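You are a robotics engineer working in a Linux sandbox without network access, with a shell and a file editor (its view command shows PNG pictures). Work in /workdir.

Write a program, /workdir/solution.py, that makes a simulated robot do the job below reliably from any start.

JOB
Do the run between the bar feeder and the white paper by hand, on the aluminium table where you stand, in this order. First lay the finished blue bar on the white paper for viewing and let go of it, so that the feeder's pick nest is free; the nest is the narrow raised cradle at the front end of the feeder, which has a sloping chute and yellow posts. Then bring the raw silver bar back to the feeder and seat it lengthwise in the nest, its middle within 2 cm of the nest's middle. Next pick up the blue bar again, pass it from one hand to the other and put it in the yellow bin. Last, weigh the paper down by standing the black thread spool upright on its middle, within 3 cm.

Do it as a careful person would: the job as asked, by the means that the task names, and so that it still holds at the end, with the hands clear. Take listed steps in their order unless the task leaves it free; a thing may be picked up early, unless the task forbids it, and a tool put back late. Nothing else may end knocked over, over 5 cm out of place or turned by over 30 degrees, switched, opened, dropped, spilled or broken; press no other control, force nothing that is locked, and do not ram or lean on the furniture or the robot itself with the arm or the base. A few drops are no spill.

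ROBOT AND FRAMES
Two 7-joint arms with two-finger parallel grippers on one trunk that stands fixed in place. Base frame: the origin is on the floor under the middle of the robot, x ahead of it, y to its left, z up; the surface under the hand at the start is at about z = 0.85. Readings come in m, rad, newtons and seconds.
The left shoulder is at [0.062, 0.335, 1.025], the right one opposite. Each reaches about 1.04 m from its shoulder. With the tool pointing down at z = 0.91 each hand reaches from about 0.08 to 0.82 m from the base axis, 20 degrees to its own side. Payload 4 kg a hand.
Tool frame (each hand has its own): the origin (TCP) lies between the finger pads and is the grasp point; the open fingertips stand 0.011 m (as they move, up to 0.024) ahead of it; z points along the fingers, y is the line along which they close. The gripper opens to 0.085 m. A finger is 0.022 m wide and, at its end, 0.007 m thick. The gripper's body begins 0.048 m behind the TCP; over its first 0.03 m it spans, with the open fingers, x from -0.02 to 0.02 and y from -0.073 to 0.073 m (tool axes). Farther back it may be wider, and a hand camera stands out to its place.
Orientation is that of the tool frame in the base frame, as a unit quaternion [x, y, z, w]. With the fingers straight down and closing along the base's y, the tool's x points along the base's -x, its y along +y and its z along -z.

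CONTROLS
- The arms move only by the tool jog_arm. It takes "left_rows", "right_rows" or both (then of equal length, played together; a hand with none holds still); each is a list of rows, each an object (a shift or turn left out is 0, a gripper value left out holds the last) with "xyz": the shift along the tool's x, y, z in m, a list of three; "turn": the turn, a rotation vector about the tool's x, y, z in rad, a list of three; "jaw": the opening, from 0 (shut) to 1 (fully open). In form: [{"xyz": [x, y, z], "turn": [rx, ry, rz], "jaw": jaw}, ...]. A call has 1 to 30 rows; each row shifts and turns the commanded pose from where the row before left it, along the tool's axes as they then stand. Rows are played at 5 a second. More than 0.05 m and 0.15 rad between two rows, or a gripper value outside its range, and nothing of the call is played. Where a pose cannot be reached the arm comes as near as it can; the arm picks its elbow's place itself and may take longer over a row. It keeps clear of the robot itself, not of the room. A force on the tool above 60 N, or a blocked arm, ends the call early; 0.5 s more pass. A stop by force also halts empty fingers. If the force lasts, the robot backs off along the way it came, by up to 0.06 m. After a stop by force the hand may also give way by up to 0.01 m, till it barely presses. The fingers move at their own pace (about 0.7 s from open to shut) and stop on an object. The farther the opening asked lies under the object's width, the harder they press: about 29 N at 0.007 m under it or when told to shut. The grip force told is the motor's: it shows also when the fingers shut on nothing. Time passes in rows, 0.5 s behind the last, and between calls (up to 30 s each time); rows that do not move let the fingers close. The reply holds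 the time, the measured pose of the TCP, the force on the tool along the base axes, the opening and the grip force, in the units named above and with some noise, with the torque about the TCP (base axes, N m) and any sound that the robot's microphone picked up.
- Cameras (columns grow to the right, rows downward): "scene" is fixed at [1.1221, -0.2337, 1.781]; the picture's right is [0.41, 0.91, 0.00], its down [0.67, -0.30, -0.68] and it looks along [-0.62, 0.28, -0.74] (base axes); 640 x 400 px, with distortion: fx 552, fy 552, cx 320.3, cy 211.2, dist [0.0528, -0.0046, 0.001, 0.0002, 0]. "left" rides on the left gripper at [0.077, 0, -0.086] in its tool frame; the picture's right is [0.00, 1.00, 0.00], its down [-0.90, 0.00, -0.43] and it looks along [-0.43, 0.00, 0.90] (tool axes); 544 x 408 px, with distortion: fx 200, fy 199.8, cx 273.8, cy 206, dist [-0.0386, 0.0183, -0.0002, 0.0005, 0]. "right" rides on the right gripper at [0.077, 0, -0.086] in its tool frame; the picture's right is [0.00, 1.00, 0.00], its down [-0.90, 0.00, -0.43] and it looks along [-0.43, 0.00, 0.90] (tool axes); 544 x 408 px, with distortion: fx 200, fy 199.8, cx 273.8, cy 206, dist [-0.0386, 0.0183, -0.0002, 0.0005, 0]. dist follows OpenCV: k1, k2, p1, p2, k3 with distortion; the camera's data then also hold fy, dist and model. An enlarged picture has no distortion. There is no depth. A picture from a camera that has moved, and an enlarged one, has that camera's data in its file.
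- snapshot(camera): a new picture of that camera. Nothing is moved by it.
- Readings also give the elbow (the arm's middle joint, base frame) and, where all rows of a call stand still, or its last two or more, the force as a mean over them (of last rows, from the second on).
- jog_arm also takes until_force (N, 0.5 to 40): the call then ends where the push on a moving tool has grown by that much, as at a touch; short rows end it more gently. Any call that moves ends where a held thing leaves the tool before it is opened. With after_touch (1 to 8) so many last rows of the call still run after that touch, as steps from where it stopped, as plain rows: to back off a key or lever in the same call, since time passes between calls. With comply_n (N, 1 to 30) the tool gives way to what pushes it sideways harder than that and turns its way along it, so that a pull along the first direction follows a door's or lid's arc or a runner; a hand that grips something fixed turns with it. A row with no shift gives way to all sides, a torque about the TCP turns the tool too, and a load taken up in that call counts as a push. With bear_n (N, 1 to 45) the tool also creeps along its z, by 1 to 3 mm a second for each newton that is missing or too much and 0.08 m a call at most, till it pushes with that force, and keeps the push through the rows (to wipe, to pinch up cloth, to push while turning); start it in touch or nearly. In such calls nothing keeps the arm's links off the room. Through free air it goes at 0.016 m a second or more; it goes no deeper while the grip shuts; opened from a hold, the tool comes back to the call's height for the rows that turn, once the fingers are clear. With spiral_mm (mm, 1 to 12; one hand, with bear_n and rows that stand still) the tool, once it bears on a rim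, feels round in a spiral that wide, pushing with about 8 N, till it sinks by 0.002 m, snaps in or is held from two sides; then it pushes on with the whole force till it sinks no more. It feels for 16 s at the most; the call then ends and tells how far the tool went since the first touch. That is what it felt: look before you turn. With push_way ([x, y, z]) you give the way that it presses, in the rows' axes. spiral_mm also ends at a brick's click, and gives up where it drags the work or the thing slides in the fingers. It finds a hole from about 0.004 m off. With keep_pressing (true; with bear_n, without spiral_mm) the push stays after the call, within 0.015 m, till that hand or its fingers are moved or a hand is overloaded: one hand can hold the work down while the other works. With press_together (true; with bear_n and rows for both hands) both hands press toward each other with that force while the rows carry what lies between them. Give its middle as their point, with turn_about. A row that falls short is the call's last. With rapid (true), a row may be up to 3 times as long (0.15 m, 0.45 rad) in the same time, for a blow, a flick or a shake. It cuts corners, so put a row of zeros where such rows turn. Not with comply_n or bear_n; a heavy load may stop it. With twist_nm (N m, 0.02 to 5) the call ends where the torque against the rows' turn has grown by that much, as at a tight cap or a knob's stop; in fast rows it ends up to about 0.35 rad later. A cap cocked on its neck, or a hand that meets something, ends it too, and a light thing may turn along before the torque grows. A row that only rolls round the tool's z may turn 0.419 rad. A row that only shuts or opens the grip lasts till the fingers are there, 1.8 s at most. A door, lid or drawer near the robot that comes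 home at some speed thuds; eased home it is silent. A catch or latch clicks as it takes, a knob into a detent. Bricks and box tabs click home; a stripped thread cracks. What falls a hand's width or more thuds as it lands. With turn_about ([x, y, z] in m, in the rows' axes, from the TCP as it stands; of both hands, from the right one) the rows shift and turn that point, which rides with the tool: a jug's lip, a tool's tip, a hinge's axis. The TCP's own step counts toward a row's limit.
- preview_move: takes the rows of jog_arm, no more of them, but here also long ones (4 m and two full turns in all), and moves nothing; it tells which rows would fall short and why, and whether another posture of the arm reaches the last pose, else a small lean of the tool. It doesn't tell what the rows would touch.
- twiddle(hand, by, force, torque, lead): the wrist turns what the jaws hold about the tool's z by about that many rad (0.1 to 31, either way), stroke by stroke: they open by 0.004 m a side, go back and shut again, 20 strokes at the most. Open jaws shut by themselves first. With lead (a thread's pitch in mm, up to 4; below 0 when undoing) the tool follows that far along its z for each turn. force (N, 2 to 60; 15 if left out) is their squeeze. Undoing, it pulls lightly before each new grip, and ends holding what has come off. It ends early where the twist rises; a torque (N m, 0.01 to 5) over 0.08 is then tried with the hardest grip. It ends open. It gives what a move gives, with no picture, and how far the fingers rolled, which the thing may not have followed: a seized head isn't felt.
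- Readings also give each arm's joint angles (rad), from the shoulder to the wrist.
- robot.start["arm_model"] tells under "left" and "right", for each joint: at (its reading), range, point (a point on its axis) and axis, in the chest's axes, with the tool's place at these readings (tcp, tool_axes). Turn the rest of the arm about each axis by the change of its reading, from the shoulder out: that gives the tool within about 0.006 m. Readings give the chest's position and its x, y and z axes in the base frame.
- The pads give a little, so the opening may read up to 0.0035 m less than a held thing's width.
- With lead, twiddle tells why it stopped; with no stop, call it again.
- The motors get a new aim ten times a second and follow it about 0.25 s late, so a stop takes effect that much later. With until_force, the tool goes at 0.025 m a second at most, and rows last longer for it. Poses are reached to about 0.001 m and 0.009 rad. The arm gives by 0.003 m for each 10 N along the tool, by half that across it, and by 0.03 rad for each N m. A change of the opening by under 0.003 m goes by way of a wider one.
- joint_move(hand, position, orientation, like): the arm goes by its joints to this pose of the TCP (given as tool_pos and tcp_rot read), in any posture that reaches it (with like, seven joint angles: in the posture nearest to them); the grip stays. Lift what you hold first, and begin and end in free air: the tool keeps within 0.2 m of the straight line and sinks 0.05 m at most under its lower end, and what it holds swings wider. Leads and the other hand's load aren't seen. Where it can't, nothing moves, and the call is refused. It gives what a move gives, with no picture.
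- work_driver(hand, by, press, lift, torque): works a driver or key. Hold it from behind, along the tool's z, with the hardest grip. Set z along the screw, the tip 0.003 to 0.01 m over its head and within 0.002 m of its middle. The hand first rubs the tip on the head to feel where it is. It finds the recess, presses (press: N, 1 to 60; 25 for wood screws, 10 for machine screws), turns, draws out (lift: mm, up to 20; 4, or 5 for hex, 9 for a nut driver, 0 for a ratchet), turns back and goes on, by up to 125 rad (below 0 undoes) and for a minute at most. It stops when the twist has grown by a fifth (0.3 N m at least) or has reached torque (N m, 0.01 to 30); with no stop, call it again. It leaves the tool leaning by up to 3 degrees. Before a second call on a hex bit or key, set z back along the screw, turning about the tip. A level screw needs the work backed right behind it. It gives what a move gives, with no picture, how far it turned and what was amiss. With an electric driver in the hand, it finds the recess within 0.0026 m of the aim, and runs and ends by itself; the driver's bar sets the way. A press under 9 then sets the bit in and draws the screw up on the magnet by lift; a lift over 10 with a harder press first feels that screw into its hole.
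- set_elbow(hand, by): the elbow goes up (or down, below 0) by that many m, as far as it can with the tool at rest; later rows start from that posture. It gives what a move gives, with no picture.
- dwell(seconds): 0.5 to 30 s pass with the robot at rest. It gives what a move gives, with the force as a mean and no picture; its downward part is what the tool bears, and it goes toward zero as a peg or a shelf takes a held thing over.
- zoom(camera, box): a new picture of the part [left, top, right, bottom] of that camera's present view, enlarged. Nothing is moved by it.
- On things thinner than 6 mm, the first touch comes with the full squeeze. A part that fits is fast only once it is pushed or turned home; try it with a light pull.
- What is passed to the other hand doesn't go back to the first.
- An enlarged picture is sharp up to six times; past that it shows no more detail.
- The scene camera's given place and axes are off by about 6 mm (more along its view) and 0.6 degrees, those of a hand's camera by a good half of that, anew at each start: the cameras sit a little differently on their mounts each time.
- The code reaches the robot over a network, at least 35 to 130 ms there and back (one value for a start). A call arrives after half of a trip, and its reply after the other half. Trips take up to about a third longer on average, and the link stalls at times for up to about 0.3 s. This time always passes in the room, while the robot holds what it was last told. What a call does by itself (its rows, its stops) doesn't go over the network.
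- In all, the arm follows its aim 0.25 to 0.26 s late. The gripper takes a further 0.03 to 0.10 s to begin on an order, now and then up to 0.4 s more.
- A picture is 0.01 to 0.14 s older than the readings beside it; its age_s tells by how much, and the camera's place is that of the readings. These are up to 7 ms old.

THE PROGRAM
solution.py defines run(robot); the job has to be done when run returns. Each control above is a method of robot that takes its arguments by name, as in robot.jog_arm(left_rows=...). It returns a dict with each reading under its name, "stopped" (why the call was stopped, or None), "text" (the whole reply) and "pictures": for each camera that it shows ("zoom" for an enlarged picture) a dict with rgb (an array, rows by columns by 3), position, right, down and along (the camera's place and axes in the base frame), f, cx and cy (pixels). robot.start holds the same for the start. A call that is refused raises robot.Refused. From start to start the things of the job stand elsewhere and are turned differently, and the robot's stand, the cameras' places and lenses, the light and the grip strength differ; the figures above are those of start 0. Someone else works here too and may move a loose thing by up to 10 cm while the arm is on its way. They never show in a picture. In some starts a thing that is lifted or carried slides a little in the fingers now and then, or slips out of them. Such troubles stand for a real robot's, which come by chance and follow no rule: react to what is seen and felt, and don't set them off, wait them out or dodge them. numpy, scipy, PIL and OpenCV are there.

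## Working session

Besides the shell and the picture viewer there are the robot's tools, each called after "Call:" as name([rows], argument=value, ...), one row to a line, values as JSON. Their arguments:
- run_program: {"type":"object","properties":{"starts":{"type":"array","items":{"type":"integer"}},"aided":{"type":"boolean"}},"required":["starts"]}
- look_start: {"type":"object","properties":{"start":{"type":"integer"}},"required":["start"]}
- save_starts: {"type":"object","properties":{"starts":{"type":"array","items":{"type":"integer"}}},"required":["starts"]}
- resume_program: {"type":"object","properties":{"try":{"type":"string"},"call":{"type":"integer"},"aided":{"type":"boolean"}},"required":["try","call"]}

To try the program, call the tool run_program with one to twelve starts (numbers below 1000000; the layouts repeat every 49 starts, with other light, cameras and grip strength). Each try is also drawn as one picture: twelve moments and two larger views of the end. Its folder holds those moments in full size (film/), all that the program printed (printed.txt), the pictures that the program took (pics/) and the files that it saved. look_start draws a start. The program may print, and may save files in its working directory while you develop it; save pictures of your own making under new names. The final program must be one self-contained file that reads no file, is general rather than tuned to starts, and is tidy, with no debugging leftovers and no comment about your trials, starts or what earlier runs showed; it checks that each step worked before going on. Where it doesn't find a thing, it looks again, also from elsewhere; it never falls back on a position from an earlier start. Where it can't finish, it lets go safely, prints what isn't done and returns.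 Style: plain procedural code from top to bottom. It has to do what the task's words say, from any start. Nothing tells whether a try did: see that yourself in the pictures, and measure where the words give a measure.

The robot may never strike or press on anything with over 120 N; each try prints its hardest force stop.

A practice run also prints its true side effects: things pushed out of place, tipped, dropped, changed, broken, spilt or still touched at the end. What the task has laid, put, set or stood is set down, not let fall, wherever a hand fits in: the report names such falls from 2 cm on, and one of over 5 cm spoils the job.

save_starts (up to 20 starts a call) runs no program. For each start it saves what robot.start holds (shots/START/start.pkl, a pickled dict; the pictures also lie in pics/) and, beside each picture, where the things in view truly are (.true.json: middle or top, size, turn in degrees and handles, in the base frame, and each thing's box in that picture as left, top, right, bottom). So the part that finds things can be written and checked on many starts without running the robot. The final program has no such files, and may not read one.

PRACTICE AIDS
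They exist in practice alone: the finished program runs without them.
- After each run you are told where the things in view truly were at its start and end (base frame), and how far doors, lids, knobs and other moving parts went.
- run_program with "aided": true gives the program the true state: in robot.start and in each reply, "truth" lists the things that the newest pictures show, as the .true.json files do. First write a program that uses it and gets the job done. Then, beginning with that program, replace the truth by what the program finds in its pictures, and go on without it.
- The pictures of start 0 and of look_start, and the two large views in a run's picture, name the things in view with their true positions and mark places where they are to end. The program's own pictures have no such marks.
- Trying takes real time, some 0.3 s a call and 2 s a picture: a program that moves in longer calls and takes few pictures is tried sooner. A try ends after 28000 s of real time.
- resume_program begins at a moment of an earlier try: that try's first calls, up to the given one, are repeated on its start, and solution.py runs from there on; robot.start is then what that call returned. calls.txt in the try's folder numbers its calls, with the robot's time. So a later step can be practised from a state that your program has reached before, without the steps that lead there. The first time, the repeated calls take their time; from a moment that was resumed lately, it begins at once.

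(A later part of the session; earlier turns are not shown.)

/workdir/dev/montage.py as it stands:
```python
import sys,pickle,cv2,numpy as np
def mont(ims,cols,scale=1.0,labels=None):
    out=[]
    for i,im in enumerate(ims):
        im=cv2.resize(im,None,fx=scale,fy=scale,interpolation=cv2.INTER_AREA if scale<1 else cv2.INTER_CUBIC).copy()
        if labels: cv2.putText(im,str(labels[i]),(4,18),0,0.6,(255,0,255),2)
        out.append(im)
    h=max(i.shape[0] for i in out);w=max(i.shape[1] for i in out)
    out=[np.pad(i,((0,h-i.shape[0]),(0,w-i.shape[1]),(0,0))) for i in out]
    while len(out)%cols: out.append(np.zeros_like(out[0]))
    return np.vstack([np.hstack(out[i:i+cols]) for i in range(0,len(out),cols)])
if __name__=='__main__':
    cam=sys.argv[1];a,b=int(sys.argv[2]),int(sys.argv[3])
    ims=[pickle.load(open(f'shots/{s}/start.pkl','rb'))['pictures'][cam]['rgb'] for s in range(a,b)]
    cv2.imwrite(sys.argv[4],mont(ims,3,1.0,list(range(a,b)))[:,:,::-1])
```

View /workdir/dev/m0.png

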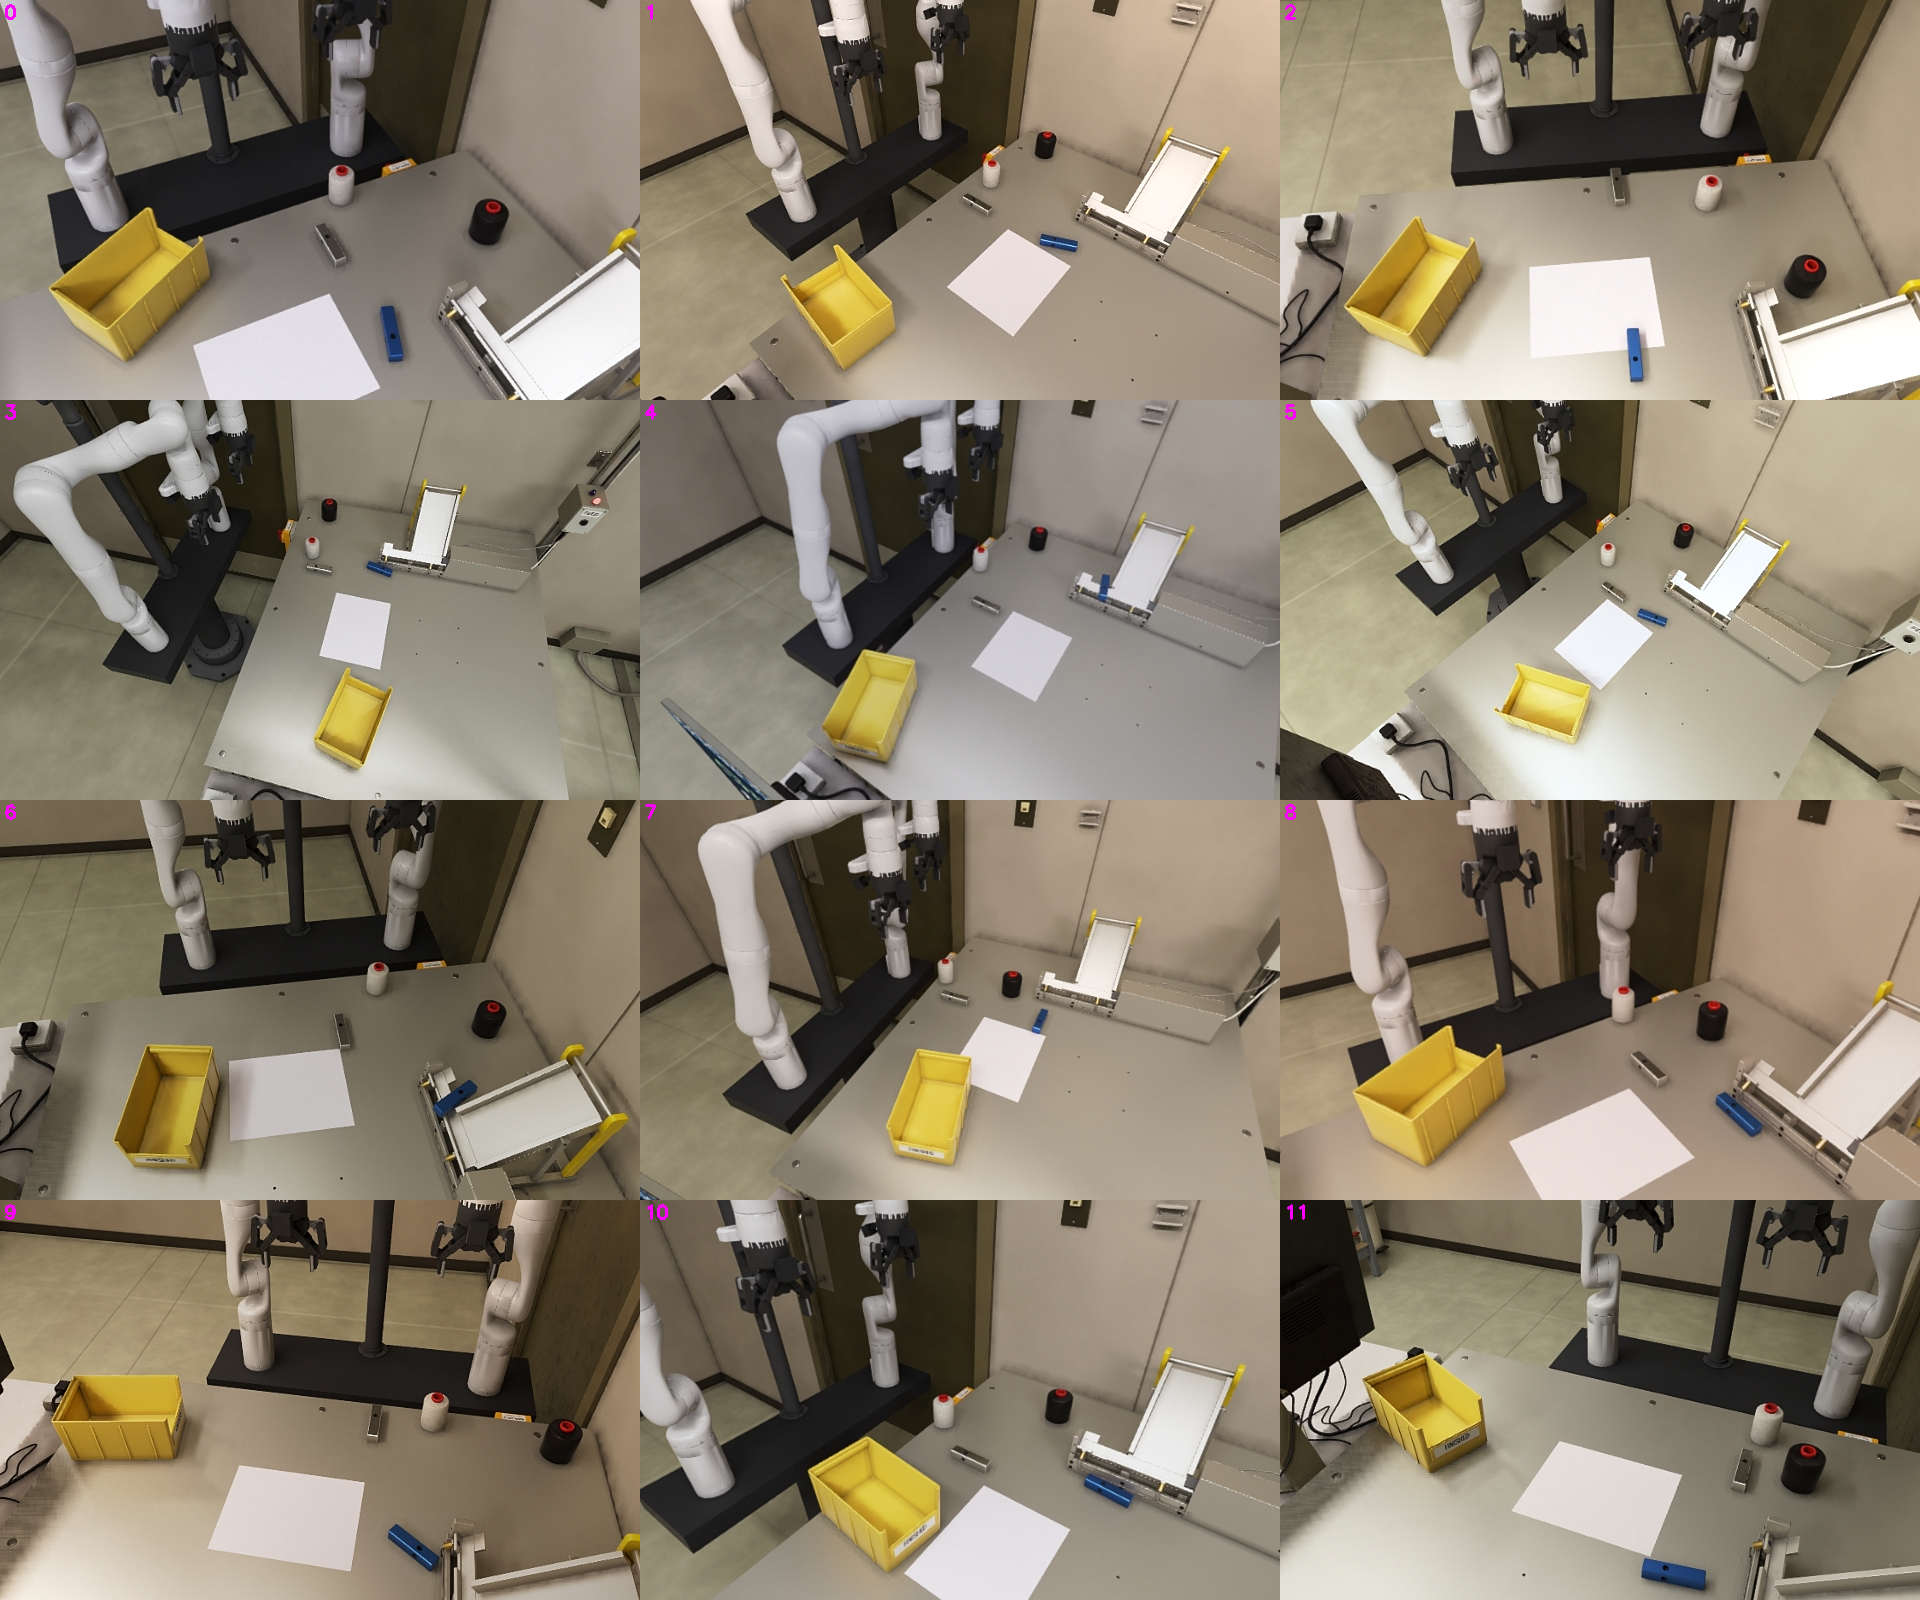

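View /workdir/dev/m1.png

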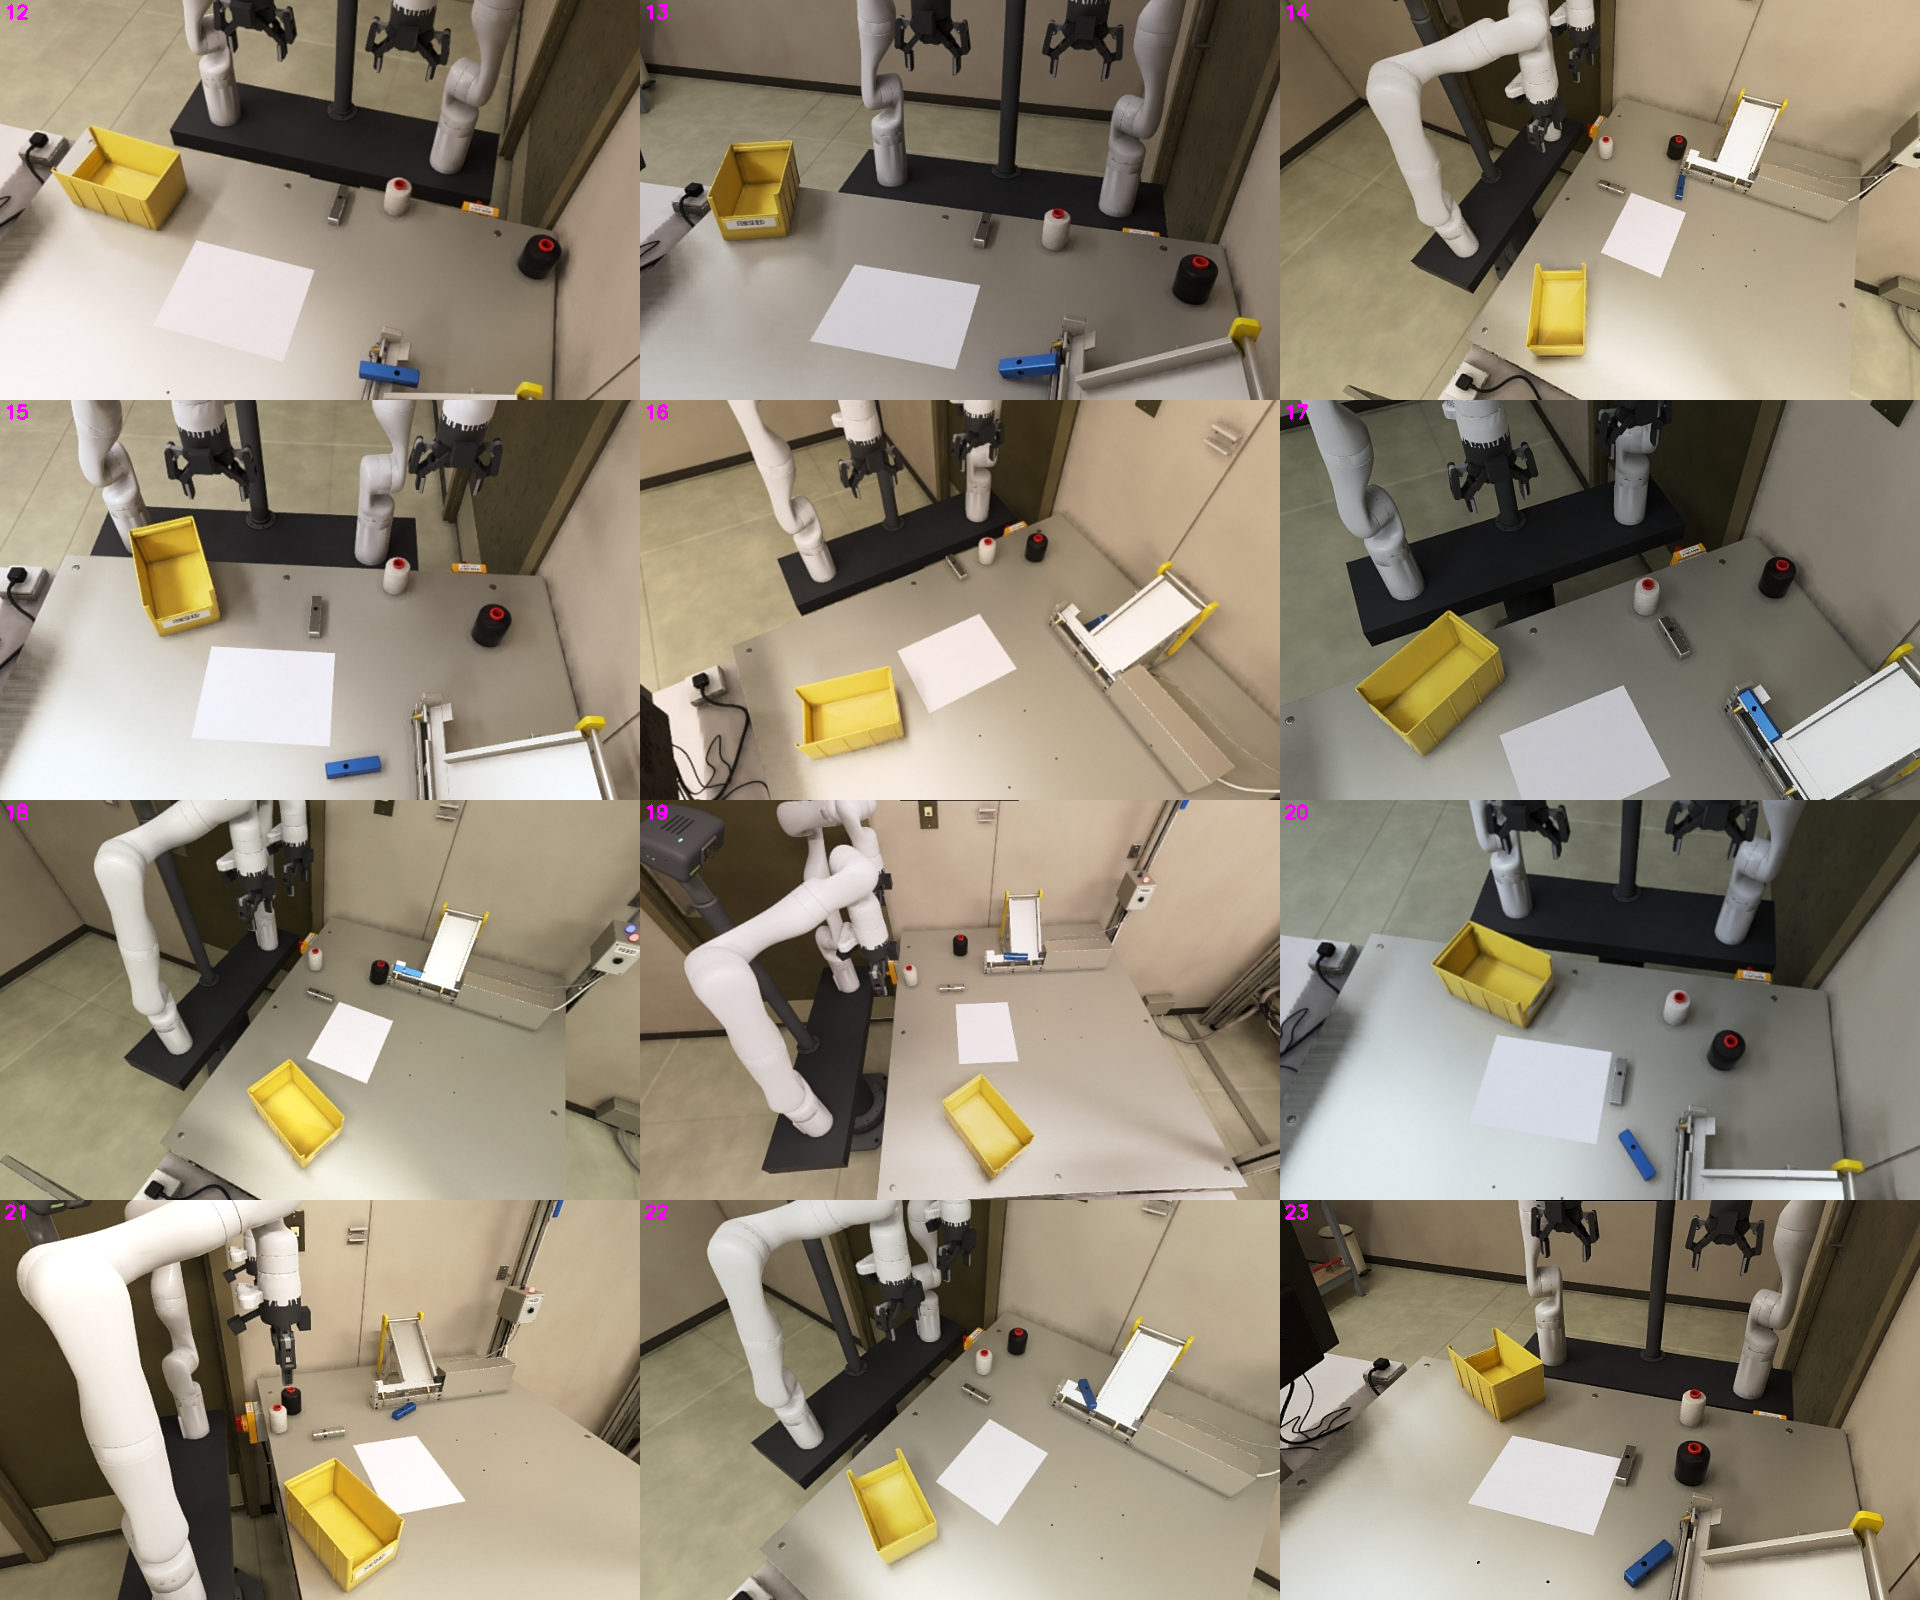

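```bash
cd /workdir; cat > dev/common.py <<'E'
import json,pickle,numpy as np
def load(s):
    T={}
    for c in ('scene','left','right'):
        for t in json.load(open(f'/workdir/shots/{s}/pics/000_{c}.true.json'))['things']: T[t['name']]=t
    return pickle.load(open(f'/workdir/shots/{s}/start.pkl','rb')),T
E
cd dev; python3 - <<'E'
from common import *
names=set()
for s in range(40):
    d,T=load(s); names|=set(T)
    def g(n,z=False):
        t=T.get(n)
        if not t: return '-'.ljust(18)
        c=t['centre']
        return ('%.3f %.3f'%(c[0],c[1]))+((' %.3f t%s'%(c[2],t.get('tilt'))) if z else '')+(' %4d'%t['yaw'] if 'yaw' in t else '')
    print('%2d'%s,'|B',g('finished anodised bar',1),'|F',g('bar feeder'),'|P',g('sheet of paper'),'|R',g('raw aluminium bar'),'|S',g('thread spool')[:11],'|W',g('part-used thread spool')[:11],'|Y',g('yellow parts bin'))
print(names)
E
```

```text
 0 |B 0.695 0.107 0.862 t0   70 |F 0.968 0.332  -90 |P 0.668 -0.098 |R 0.456 0.093  -90 |S 0.560 0.417 |W 0.330 0.180 |Y 0.423 -0.296 -148
 1 |B 0.860 0.033 0.862 t180  115 |F 1.118 0.282  -90 |P 0.818 -0.148 |R 0.579 0.006  -90 |S 0.589 0.393 |W 0.539 0.130 |Y -                 
 2 |B 0.793 -0.026 0.863 t90   -3 |F 0.968 0.332  -90 |P 0.668 -0.099 |R 0.354 -0.009  -90 |S 0.666 0.363 |W 0.420 0.206 |Y -                 
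 3 |B 0.859 0.141 0.862 t0   77 |F 1.118 0.282  -90 |P 0.818 -0.148 |R 0.619 0.085  -90 |S 0.589 0.397 |W 0.570 0.162 |Y -                 
 4 |B 0.793 0.236 0.935 t3   13 |F 0.968 0.332  -90 |P 0.668 -0.098 |R 0.473 0.003  -90 |S 0.470 0.425 |W 0.341 0.180 |Y -                 
 5 |B 0.889 0.033 0.862 t0  107 |F 1.118 0.282  -90 |P 0.818 -0.148 |R 0.715 0.026  -90 |S 0.758 0.409 |W 0.593 0.130 |Y -                 
 6 |B 0.787 0.254 0.936 t3 -153 |F 0.968 0.332  -90 |P 0.668 -0.098 |R 0.518 0.055  -90 |S 0.552 0.429 |W 0.369 0.180 |Y -                 
 7 |B 0.746 0.137 0.863 t90  -90 |F 0.967 0.382  -90 |P 0.668 -0.050 |R 0.432 0.130  -90 |S 0.604 0.255 |W 0.346 0.230 |Y -                 
 8 |B 0.746 0.179 0.862 t90   95 |F 0.968 0.332  -90 |P 0.668 -0.098 |R 0.541 0.107  -90 |S 0.506 0.325 |W 0.330 0.180 |Y 0.418 -0.322 -151
 9 |B 0.712 0.152 0.862 t0  144 |F 0.968 0.332  -90 |P 0.668 -0.098 |R 0.389 0.045  -90 |S 0.405 0.452 |W 0.358 0.180 |Y -                 
10 |B 0.955 0.134 0.862 t0  -95 |F 1.118 0.282  -90 |P 0.818 -0.148 |R 0.640 0.040  -90 |S 0.738 0.339 |W 0.488 0.130 |Y 0.581 -0.222   83
11 |B 0.805 0.090 0.862 t180 -172 |F 0.968 0.332  -90 |P 0.668 -0.098 |R 0.512 0.156  -90 |S 0.495 0.265 |W 0.385 0.180 |Y -                 
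12 |B 0.777 0.294 0.935 t3 -175 |F 0.968 0.382  -90 |P 0.668 -0.048 |R 0.381 0.100  -90 |S 0.419 0.551 |W 0.342 0.230 |Y -                 
13 |B 0.765 0.169 0.884 t25    0 |F 0.968 0.332  -90 |P 0.668 -0.098 |R 0.393 0.015  -90 |S 0.487 0.461 |W 0.391 0.180 |Y -                 
14 |B 0.723 0.186 0.862 t0   10 |F 0.968 0.382  -90 |P 0.668 -0.048 |R 0.485 0.075  -90 |S 0.651 0.349 |W 0.389 0.230 |Y -                 
15 |B 0.720 0.288 0.862 t180 -168 |F 0.868 0.532  -90 |P 0.568 0.102 |R 0.372 0.193  -90 |S 0.393 0.586 |W 0.263 0.380 |Y 0.311 -0.137  112
16 |B 0.784 0.306 0.904 t90  178 |F 0.968 0.332  -90 |P 0.668 -0.098 |R 0.366 0.065  -90 |S 0.442 0.334 |W 0.375 0.180 |Y -                 
17 |B 0.811 0.237 0.926 t38  -90 |F 1.018 0.332  -90 |P 0.718 -0.098 |R 0.554 0.195  -90 |S 0.522 0.485 |W 0.445 0.180 |Y 0.477 -0.317   26
18 |B 0.761 0.237 0.926 t38  -90 |F 0.968 0.332  -90 |P 0.668 -0.098 |R 0.486 0.031  -90 |S 0.656 0.220 |W 0.392 0.180 |Y -                 
19 |B 0.832 0.277 0.934 t2  -96 |F 0.968 0.382  -90 |P 0.668 -0.048 |R 0.548 0.175  -90 |S 0.598 0.415 |W 0.372 0.230 |Y -                 
20 |B 0.787 0.128 0.862 t90  -51 |F 0.968 0.332  -90 |P 0.668 -0.098 |R 0.635 0.069  -90 |S 0.535 0.297 |W 0.440 0.180 |Y 0.431 -0.260  161
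21 |B 0.791 0.116 0.862 t0  -64 |F 0.968 0.282  -90 |P 0.668 -0.148 |R 0.497 0.055  -90 |S 0.408 0.227 |W 0.346 0.130 |Y 0.421 -0.315   21
22 |B 0.783 0.250 0.935 t3 -135 |F 0.968 0.332  -90 |P 0.668 -0.098 |R 0.470 0.095  -90 |S 0.461 0.369 |W 0.420 0.210 |Y -                 
23 |B 0.811 0.160 0.862 t0   57 |F 0.968 0.332  -90 |P 0.668 -0.098 |R 0.587 0.060  -90 |S 0.568 0.203 |W 0.380 0.180 |Y 0.406 -0.343  -32
24 |B 0.892 0.260 0.862 t90 -167 |F 1.118 0.482  -90 |P 0.818 0.052 |R 0.587 0.150  -90 |S 0.810 0.511 |W -           |Y -                 
25 |B 0.777 0.136 0.862 t90  -59 |F 0.968 0.332  -90 |P 0.668 -0.098 |R 0.456 0.107  -90 |S 0.495 0.290 |W 0.370 0.180 |Y -                 
26 |B 0.815 0.181 0.862 t0   79 |F 0.968 0.332  -90 |P 0.668 -0.098 |R 0.629 0.076  -90 |S 0.416 0.387 |W 0.373 0.180 |Y -                 
27 |B 0.782 0.135 0.862 t0  -16 |F 0.968 0.332  -90 |P 0.668 -0.098 |R 0.365 0.089  -90 |S 0.638 0.247 |W 0.371 0.180 |Y -                 
28 |B 0.839 0.203 0.862 t180 -104 |F 0.968 0.382  -90 |P 0.668 -0.048 |R 0.352 0.089  -90 |S 0.545 0.283 |W 0.420 0.255 |Y -                 
29 |B 0.761 0.187 0.926 t38  -90 |F 0.968 0.282  -90 |P 0.668 -0.148 |R 0.370 0.009  -90 |S 0.504 0.395 |W 0.360 0.130 |Y -                 
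30 |B 0.761 0.187 0.926 t38  -90 |F 0.968 0.282  -90 |P 0.668 -0.148 |R 0.508 0.119  -90 |S 0.518 0.296 |W 0.369 0.130 |Y -                 
31 |B 0.646 0.109 0.862 t0  -64 |F 0.968 0.282  -90 |P 0.668 -0.148 |R 0.542 0.056  -90 |S 0.525 0.169 |W 0.373 0.130 |Y 0.410 -0.390  170
32 |B 0.794 0.251 0.935 t3 -162 |F 0.968 0.332  -90 |P 0.668 -0.098 |R 0.407 0.044  -90 |S 0.564 0.250 |W 0.383 0.180 |Y -                 
33 |B 0.807 0.242 0.862 t180  130 |F 0.968 0.432  -90 |P 0.668 0.002 |R 0.444 0.239  -90 |S 0.456 0.322 |W 0.344 0.280 |Y -                 
34 |B 0.811 0.187 0.926 t38  -90 |F 1.018 0.282  -90 |P 0.718 -0.148 |R 0.470 -0.001  -90 |S 0.552 0.173 |W 0.405 0.130 |Y -                 
35 |B 0.824 0.183 0.862 t0  -92 |F 1.018 0.332  -90 |P 0.718 -0.098 |R 0.540 0.027  -90 |S 0.577 0.224 |W 0.424 0.180 |Y -                 
36 |B 0.649 0.374 0.862 t90  -92 |F 0.868 0.532  -90 |P 0.568 0.102 |R 0.378 0.215  -90 |S 0.447 0.446 |W 0.296 0.380 |Y 0.441 -0.214   57
37 |B 0.810 0.068 0.862 t90  -52 |F 1.018 0.282  -90 |P 0.718 -0.148 |R 0.668 0.058  -90 |S 0.656 0.371 |W 0.470 0.155 |Y -                 
38 |B 0.761 0.287 0.926 t38  -90 |F 0.968 0.382  -90 |P 0.668 -0.048 |R 0.414 0.105  -90 |S 0.525 0.282 |W 0.356 0.230 |Y 0.414 -0.377 -133
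39 |B 0.835 0.142 0.862 t0  116 |F 1.018 0.332  -90 |P 0.718 -0.098 |R 0.434 0.070  -90 |S 0.595 0.214 |W 0.379 0.180 |Y -                 
{'part-used thread spool', 'yellow parts bin', 'sheet of paper', 'thread spool', 'finished anodised bar', 'raw aluminium bar', 'done bin', 'bar feeder'}
```

```bash
cd /workdir; cat > dev/lib0.py <<'E'
import numpy as np, pickle, time
from scipy.spatial.transform import Rotation as Rot
def pose(rep,h):
    return np.array(rep[h+'_tool_pos']),Rot.from_quat(rep[h+'_tcp_rot']).as_matrix()
def rows_to(p0,R0,p1,R1,step=0.04,turn=0.13):
    rv=Rot.from_matrix(R0.T@R1).as_rotvec()
    n=int(max(1,np.ceil(np.linalg.norm(p1-p0)/step),np.ceil(np.linalg.norm(rv)/turn)))
    rows=[];R=R0
    for i in range(n):
        rows.append({'xyz':list(map(float,R.T@(p1-p0)/n)),'turn':list(map(float,rv/n))})
        R=R@Rot.from_rotvec(rv/n).as_matrix()
    return rows
def frame(z,x):
    z=np.array(z,float);z/=np.linalg.norm(z);x=np.array(x,float);x-=z*(x@z);x/=np.linalg.norm(x)
    return np.column_stack([x,np.cross(z,x),z])
def go(robot,rep,h,p,R,**k):
    p0,R0=pose(rep,h)
    rows=rows_to(p0,R0,np.array(p,float),R)
    for i in range(0,len(rows),30):
        rep=robot.jog_arm(**{h+'_rows':rows[i:i+30]},**k)
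    return rep
E
cat dev/lib0.py > solution.py; cat >> solution.py <<'E'
def run(robot):
    rep=robot.start
    print([a for a in dir(robot) if not a.startswith('_')])
    pics={}
    def show(r):
        print(r['text']); print('keys',[k for k in r if k not in('text',)], 'pics',{k:v['rgb'].shape for k,v in r.get('pictures',{}).items()}); print('-----')
    t=time.time()
    rep=go(robot,rep,'left',[0.45,0.2,1.2],frame([0,0,-1],[0,-1,0])); show(rep); print(time.time()-t)
    rep=go(robot,rep,'left',[0.5,0.2,1.2],frame([0,0,-1],[1,0,0])); show(rep)
    r=robot.preview_move(left_rows=[{'xyz':[0.4,0,0.2]}]); show(r)
    r=robot.preview_move(left_rows=[{'xyz':[0.1,0,0.1]}]); show(r)
    views=[([0.70,0.24,1.05],[0.45,0,-0.9],[1,0,0]),([0.72,0.16,0.99],[0.3,0.6,-0.75],[0,1,0.5]),([0.66,0.24,0.96],[0.8,0,-0.6],[0,0,1]),([0.78,0.3,1.03],[0.5,0,-0.85],[1,0,0]),([0.80,0.10,0.96],[0.55,0.6,-0.55],[0,0,1])]
    for i,(p,z,x) in enumerate(views):
        rep=go(robot,rep,'left',p,frame(z,x)); show(rep)
        s=robot.snapshot(camera='left'); pic=s['pictures']['left']; pics[f'{i}']=pic
        d=np.array([0.77,0.24,0.91])-pic['position']
        u=pic['cx']+pic['f']*(d@pic['right'])/(d@pic['along']);v=pic['cy']+pic['f']*(d@pic['down'])/(d@pic['along'])
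        w=pic['f']*0.10/np.linalg.norm(d)
        try:
            s=robot.zoom(camera='left',box=[int(u-w),int(v-w*.75),int(u+w),int(v+w*.75)]); pics[f'{i}z']=s['pictures']['zoom']
            if i==0: show(s); print({k:v for k,v in s['pictures']['zoom'].items() if k!='rgb'})
        except robot.Refused as e: print('refused',e)
    pickle.dump(pics,open('pics.pkl','wb'))
E
```

```text
(no output)
```

Call:
run_program(starts=[0], aided=true)

```text
start 0: the program ran to its end; ended at 21 s after 19 calls; force stops 0; side effects: none; picture: runs/003_start0/film.png
truly, at the start (base frame, m): finished anodised bar middle [0.695, 0.107, 0.862], turned 70.0 degrees; sheet of paper middle [0.668, -0.098, 0.85]; raw aluminium bar middle [0.456, 0.093, 0.862], turned -90.0 degrees; bar feeder middle [0.968, 0.332, 0.981], turned -90.0 degrees; done bin top [0.423, -0.296, 0.854], turned -148.0 degrees; thread spool middle [0.56, 0.417, 0.895], turned -42.0 degrees; part-used thread spool middle [0.33, 0.18, 0.895], turned -90.0 degrees; yellow parts bin middle [0.423, -0.296, 0.912], turned -148.0 degrees
truly, at the end (base frame, m): finished anodised bar middle [0.695, 0.107, 0.862], turned 70.0 degrees; sheet of paper middle [0.668, -0.098, 0.85]; raw aluminium bar middle [0.456, 0.093, 0.862], turned -90.0 degrees; bar feeder middle [0.968, 0.332, 0.981], turned -90.0 degrees; done bin top [0.423, -0.296, 0.854], turned -148.0 degrees; thread spool middle [0.56, 0.417, 0.895], turned -42.0 degrees; feeder ram middle [1.004, 0.237, 0.925], slid to 0.0 (shut 0.0, open 0.124); yellow parts bin middle [0.423, -0.296, 0.912], turned -148.0 degrees; part-used thread spool middle [0.33, 0.18, 0.895], turned -90.0 degrees
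truly, parts that move: feeder ram slides from 0 (shut) to 124 (open) mm: 0 at the start, 0 to 0 on the way, 0 at the end
_elbow', "left joints allow a turn about the tool's z of", 'chest position', 'chest axes', 'truth', 'pictures'] pics {}
-----
time: 18.7
left_tool_pos: [0.7806, 0.2997, 1.0279]
left_tcp_rot: [0.965, -0.004, 0.26, 0.003]
left_force: [1.3, -0.4, 0.4]
left_torque: [0.02, -0.01, 0.02]
left_opening: 0.0853
left_grip_force: 0.0
left_joint angles: [-0.077, 0.675, -0.255, 1.105, 0.253, 0.859, -0.188]
left_elbow: [0.3217, 0.3569, 1.3558]
right_tool_pos: [0.3642, -0.0944, 1.2346]
right_tcp_rot: [0.0, 1.0, 0.0, 0.0]
right_force: [-0.2, 0.4, -0.3]
right_torque: [0.0, 0.01, 0.02]
right_opening: 0.0852
right_grip_force: 0.1
right_joint angles: [0.613, 0.216, -0.063, 1.004, 0.014, 1.922, 2.471]
right_elbow: [0.1363, -0.2832, 1.4347]
left joints allow a turn about the tool's z of: [3.665, -3.491]
chest position: [-0.0001, 0.0001, 1.0248]
chest axes: [[1.0, 0.0, 0.0], [0.0, 1.0, 0.0], [0.0, 0.0, 1.0]]
keys ['stopped', 'time', 'left_tool_pos', 'left_tcp_rot', 'left_force', 'left_torque', 'left_opening', 'left_grip_force', 'left_joint angles', 'left_elbow', 'right_tool_pos', 'right_tcp_rot', 'right_force', 'right_torque', 'right_opening', 'right_grip_force', 'right_joint angles', 'right_elbow', "left joints allow a turn about the tool's z of", 'chest position', 'chest axes', 'truth', 'pictures'] pics {}
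-----
time: 21.2
left_tool_pos: [0.8015, 0.1007, 0.963]
left_tcp_rot: [0.807, 0.357, 0.43, -0.191]
left_force: [-0.7, 0.1, -0.6]
left_torque: [0.06, 0.01, 0.01]
left_opening: 0.0853
left_grip_force: 0.1
left_joint angles: [0.791, 1.255, 0.81, 0.49, 0.206, 1.309, -1.431]
left_elbow: [0.3461, 0.049, 1.1514]
right_tool_pos: [0.364, -0.0944, 1.2347]
right_tcp_rot: [0.0, 1.0, 0.0, 0.0]
right_force: [-0.1, 0.1, 0.4]
right_torque: [-0.01, 0.01, -0.02]
right_opening: 0.0852
right_grip_force: 0.1
right_joint angles: [0.613, 0.216, -0.063, 1.004, 0.014, 1.922, 2.471]
right_elbow: [0.1363, -0.2832, 1.4347]
left joints allow a turn about the tool's z of: [4.538, -1.745]
chest position: [-0.0001, 0.0001, 1.0248]
chest axes: [[1.0, -0.0001, 0.0], [0.0001, 1.0, 0.0], [0.0, 0.0, 1.0]]
keys ['stopped', 'time', 'left_tool_pos', 'left_tcp_rot', 'left_force', 'left_torque', 'left_opening', 'left_grip_force', 'left_joint angles', 'left_elbow', 'right_tool_pos', 'right_tcp_rot', 'right_force', 'right_torque', 'right_opening', 'right_grip_force', 'right_joint angles', 'right_elbow', "left joints allow a turn about the tool's z of", 'chest position', 'chest axes', 'truth', 'pictures'] pics {}
-----
```

```bash
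cd /workdir/runs/003_start0; ls . pics film; cat calls.txt | cut -c1-200; grep -v -E "^(right_|chest|keys)" printed.txt | head -90 | cut -c1-600; cd /workdir; python3 - <<'E'
import pickle,cv2,sys
sys.path.insert(0,'dev')
from montage import mont
P=pickle.load(open('runs/003_start0/pics.pkl','rb'))
print({k:v['rgb'].shape for k,v in P.items()})
cv2.imwrite('dev/v.png',mont([v['rgb'] for k,v in P.items() if 'z' in k]+[P['0']['rgb']],3,1.0,[k for k in P if 'z' in k]+['0'])[:,:,::-1])
E
```

```text
.:
calls.txt
film
film.png
pics
pics.pkl
printed.txt
solution.py

film:
00_0s.png
01_0s.png
02_6s.png
03_6s.png
04_6s.png
05_13s.png
06_13s.png
07_19s.png
08_19s.png
09_19s.png
10_21s.png
11_21s.png

pics:
000_left.json
000_left.png
000_right.json
000_right.png
000_scene.json
000_scene.png
007_left.json
007_left.png
008_zoom.json
008_zoom.png
011_left.json
011_left.png
012_zoom.json
012_zoom.png
014_left.json
014_left.png
015_zoom.json
015_zoom.png
018_left.json
018_left.png
019_zoom.json
019_zoom.png
021_left.json
021_left.png
022_zoom.json
022_zoom.png
1 3.2 s jog_arm
2 6.4 s jog_arm
3 6.4 s preview_move
4 6.5 s preview_move
5 9.2 s jog_arm
6 9.2 s snapshot
7 9.3 s zoom
8 13.0 s jog_arm
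9 13.1 s snapshot
10 13.1 s zoom
11 16.1 s jog_arm
12 16.1 s snapshot
13 16.2 s zoom
14 18.7 s jog_arm
15 18.7 s snapshot
16 18.8 s zoom
17 21.2 s jog_arm
18 21.3 s snapshot
19 21.4 s zoom
['Refused', 'start']
time: 3.2
left_tool_pos: [0.4496, 0.2002, 1.2001]
left_tcp_rot: [0.708, -0.706, -0.001, 0.003]
left_force: [0.0, 0.6, -0.4]
left_torque: [-0.05, 0.0, 0.0]
left_opening: 0.0853
left_grip_force: 0.0
left_joint angles: [0.386, 0.255, 0.105, 1.066, -0.03, 1.826, 1.274]
left_elbow: [0.1613, 0.2957, 1.434]
left joints allow a turn about the tool's z of: [1.92, -4.538]
-----
4.262614965438843
time: 6.4
left_tool_pos: [0.5006, 0.199, 1.2004]
left_tcp_rot: [1.0, 0.0, 0.002, -0.002]
left_force: [0.0, 0.9, 0.5]
left_torque: [-0.01, -0.01, 0.01]
left_opening: 0.0853
left_grip_force: 0.1
left_joint angles: [0.497, 0.393, 0.394, 0.883, -0.15, 1.887, -0.176]
left_elbow: [0.2065, 0.2553, 1.4145]
left joints allow a turn about the tool's z of: [3.491, -3.142]
-----
left hand would fall short: row 1 (row 1: joint 6 at its end (1 is at the shoulder); short by 0.27 m and 0.0 rad; no clear posture reaches the last pose from here)
-----
every row is in reach
-----
time: 9.2
left_tool_pos: [0.6986, 0.2394, 1.0489]
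left_tcp_rot: [0.973, -0.001, 0.229, 0.001]
left_force: [-0.1, -0.6, 0.2]
left_torque: [0.0, -0.01, -0.02]
left_opening: 0.0853
left_grip_force: 0.0
left_joint angles: [0.415, 0.511, 0.405, 1.302, -0.192, 0.904, -0.016]
left_elbow: [0.2543, 0.2483, 1.3927]
left joints allow a turn about the tool's z of: [3.665, -3.491]
-----
3.40 times; it has an f, cx and cy of its own
-----
{'position': array([0.7289, 0.2404, 1.1607]), 'right': array([-0.0029, -1.    ,  0.0026]), 'down': array([-0.9998,  0.0029, -0.0176]), 'along': array([ 0.0176, -0.0026, -0.9998]), 'f': 680.9, 'cx': 275.0, 'cy': 308.4, 'age_s': 0.069}
time: 13.0
left_tool_pos: [0.7205, 0.1598, 0.9919]
left_tcp_rot: [0.675, 0.644, 0.339, -0.118]
left_force: [0.0, 1.3, 0.1]
left_torque: [0.01, -0.02, 0.02]
left_opening: 0.0853
left_grip_force: 0.0
left_joint angles: [0.827, 1.103, 1.026, 0.689, -0.154, 1.463, -1.796]
left_elbow: [0.3229, 0.0581, 1.2091]
left joints allow a turn about the tool's z of: [5.061, -1.396]
-----
time: 16.1
left_tool_pos: [0.6597, 0.2403, 0.9607]
left_tcp_rot: [0.895, 0.003, 0.447, -0.002]
left_force: [-0.1, -0.3, -0.4]
left_torque: [-0.04, 0.01, -0.03]
left_opening: 0.0853
left_grip_force: 0.2
left_joint angles: [0.808, 0.536, 0.77, 2.098, 0.417, -0.312, -0.761]
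left_elbow: [0.2146, 0.1785, 1.3842]
left joints allow a turn about the tool's z of: [5.585, -5.061]
-----
time: 18.7
left_tool_pos: [0.7806, 0.2997, 1.0279]
left_tcp_rot: [0.965, -0.004, 0.26, 0.003]
left_force: [1.3, -0.4, 0.4]
left_torque: [0.02, -0.01, 0.02]
left_opening: 0.0853
left_grip_force: 0.0
left_joint angles: [-0.077, 0.675, -0.255, 1.105, 0.253, 0.859, -0.188]
left_elbow: [0.3217, 0.3569, 1.3558]
left joints allow a turn about the tool's z of: [3.665, -3.491]
-----
time: 21.2
left_tool_pos: [0.8015, 0.1007, 0.963]
left_tcp_rot: [0.807, 0.357, 0.43, -0.191]
left_force: [-0.7, 0.1, -0.6]
left_torque: [0.06, 0.01, 0.01]
left_opening: 0.0853
left_grip_force: 0.1
left_joint angles: [0.791, 1.255, 0.81, 0.49, 0.206, 1.309, -1.431]
left_elbow: [0.3461, 0.049, 1.1514]
left joints allow a turn about the tool's z of: [4.538, -1.745]
-----
{'0': (408, 544, 3), '0z': (410, 544, 3), '1': (408, 544, 3), '1z': (410, 544, 3), '2': (408, 544, 3), '2z': (410, 544, 3), '3': (408, 544, 3), '3z': (410, 544, 3), '4': (408, 544, 3), '4z': (410, 544, 3)}
```

View /workdir/dev/v.png

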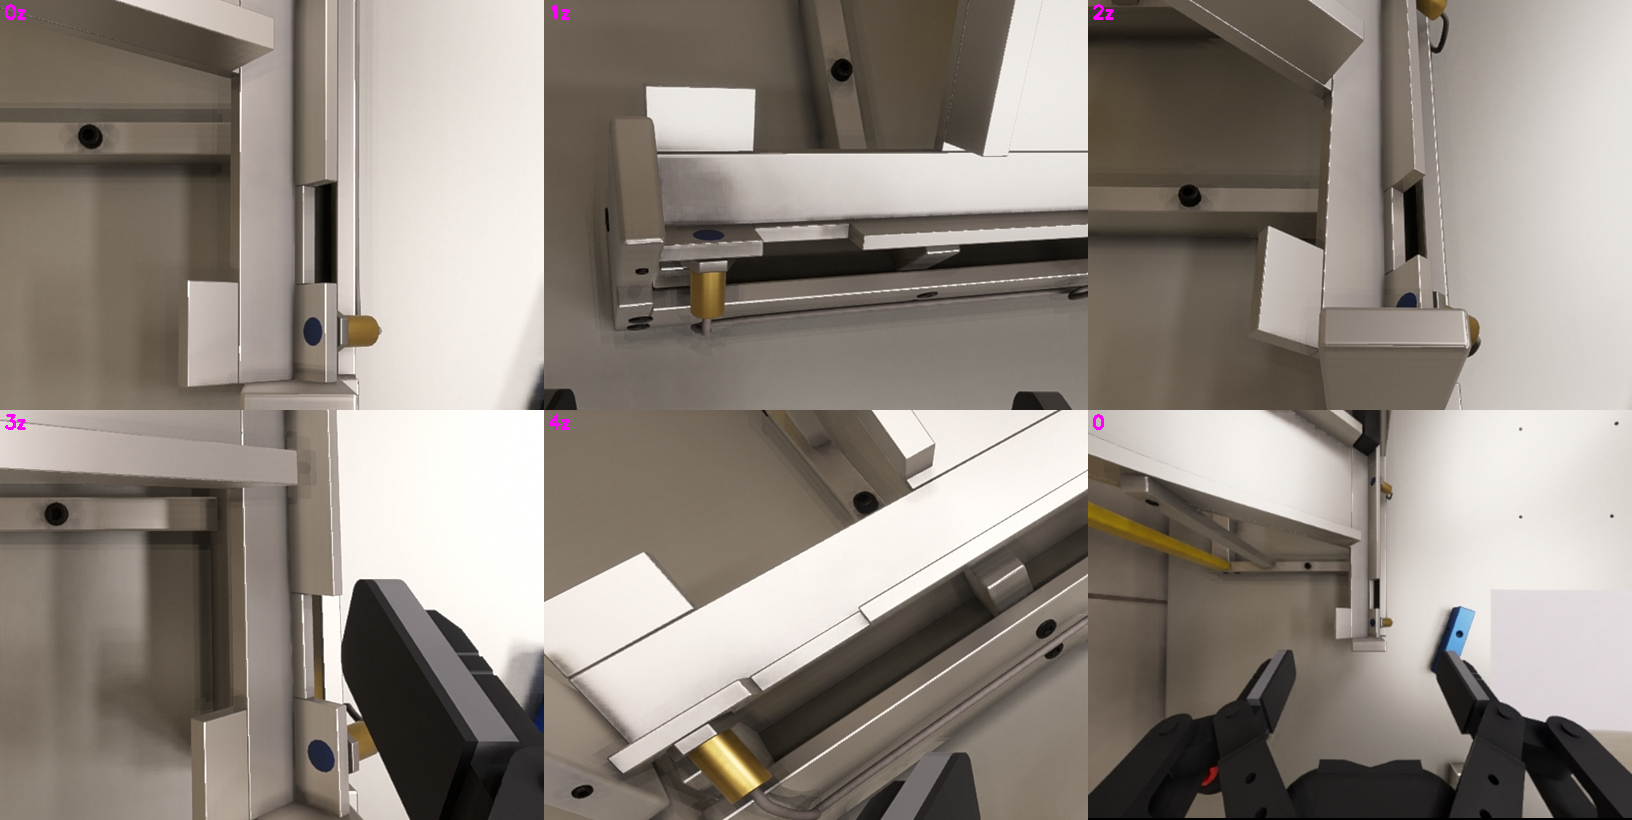

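```bash
cd /workdir; cat > dev/grid.py <<'E'
import cv2,numpy as np
def grid(im,sc=2,step=50):
    im=cv2.resize(im,None,fx=sc,fy=sc,interpolation=cv2.INTER_CUBIC).copy()
    return im
E
python3 - <<'E'
import pickle,cv2,sys
sys.path.insert(0,'dev')
from montage import mont
P=pickle.load(open('runs/003_start0/pics.pkl','rb'))
K=['0z','1z','2z','4z']
cv2.imwrite('dev/v.png',mont([cv2.resize(P[k]['rgb'],(900,678),interpolation=cv2.INTER_CUBIC) for k in K],2,1.0,K)[:,:,::-1])
E
```

```text
(no output)
```

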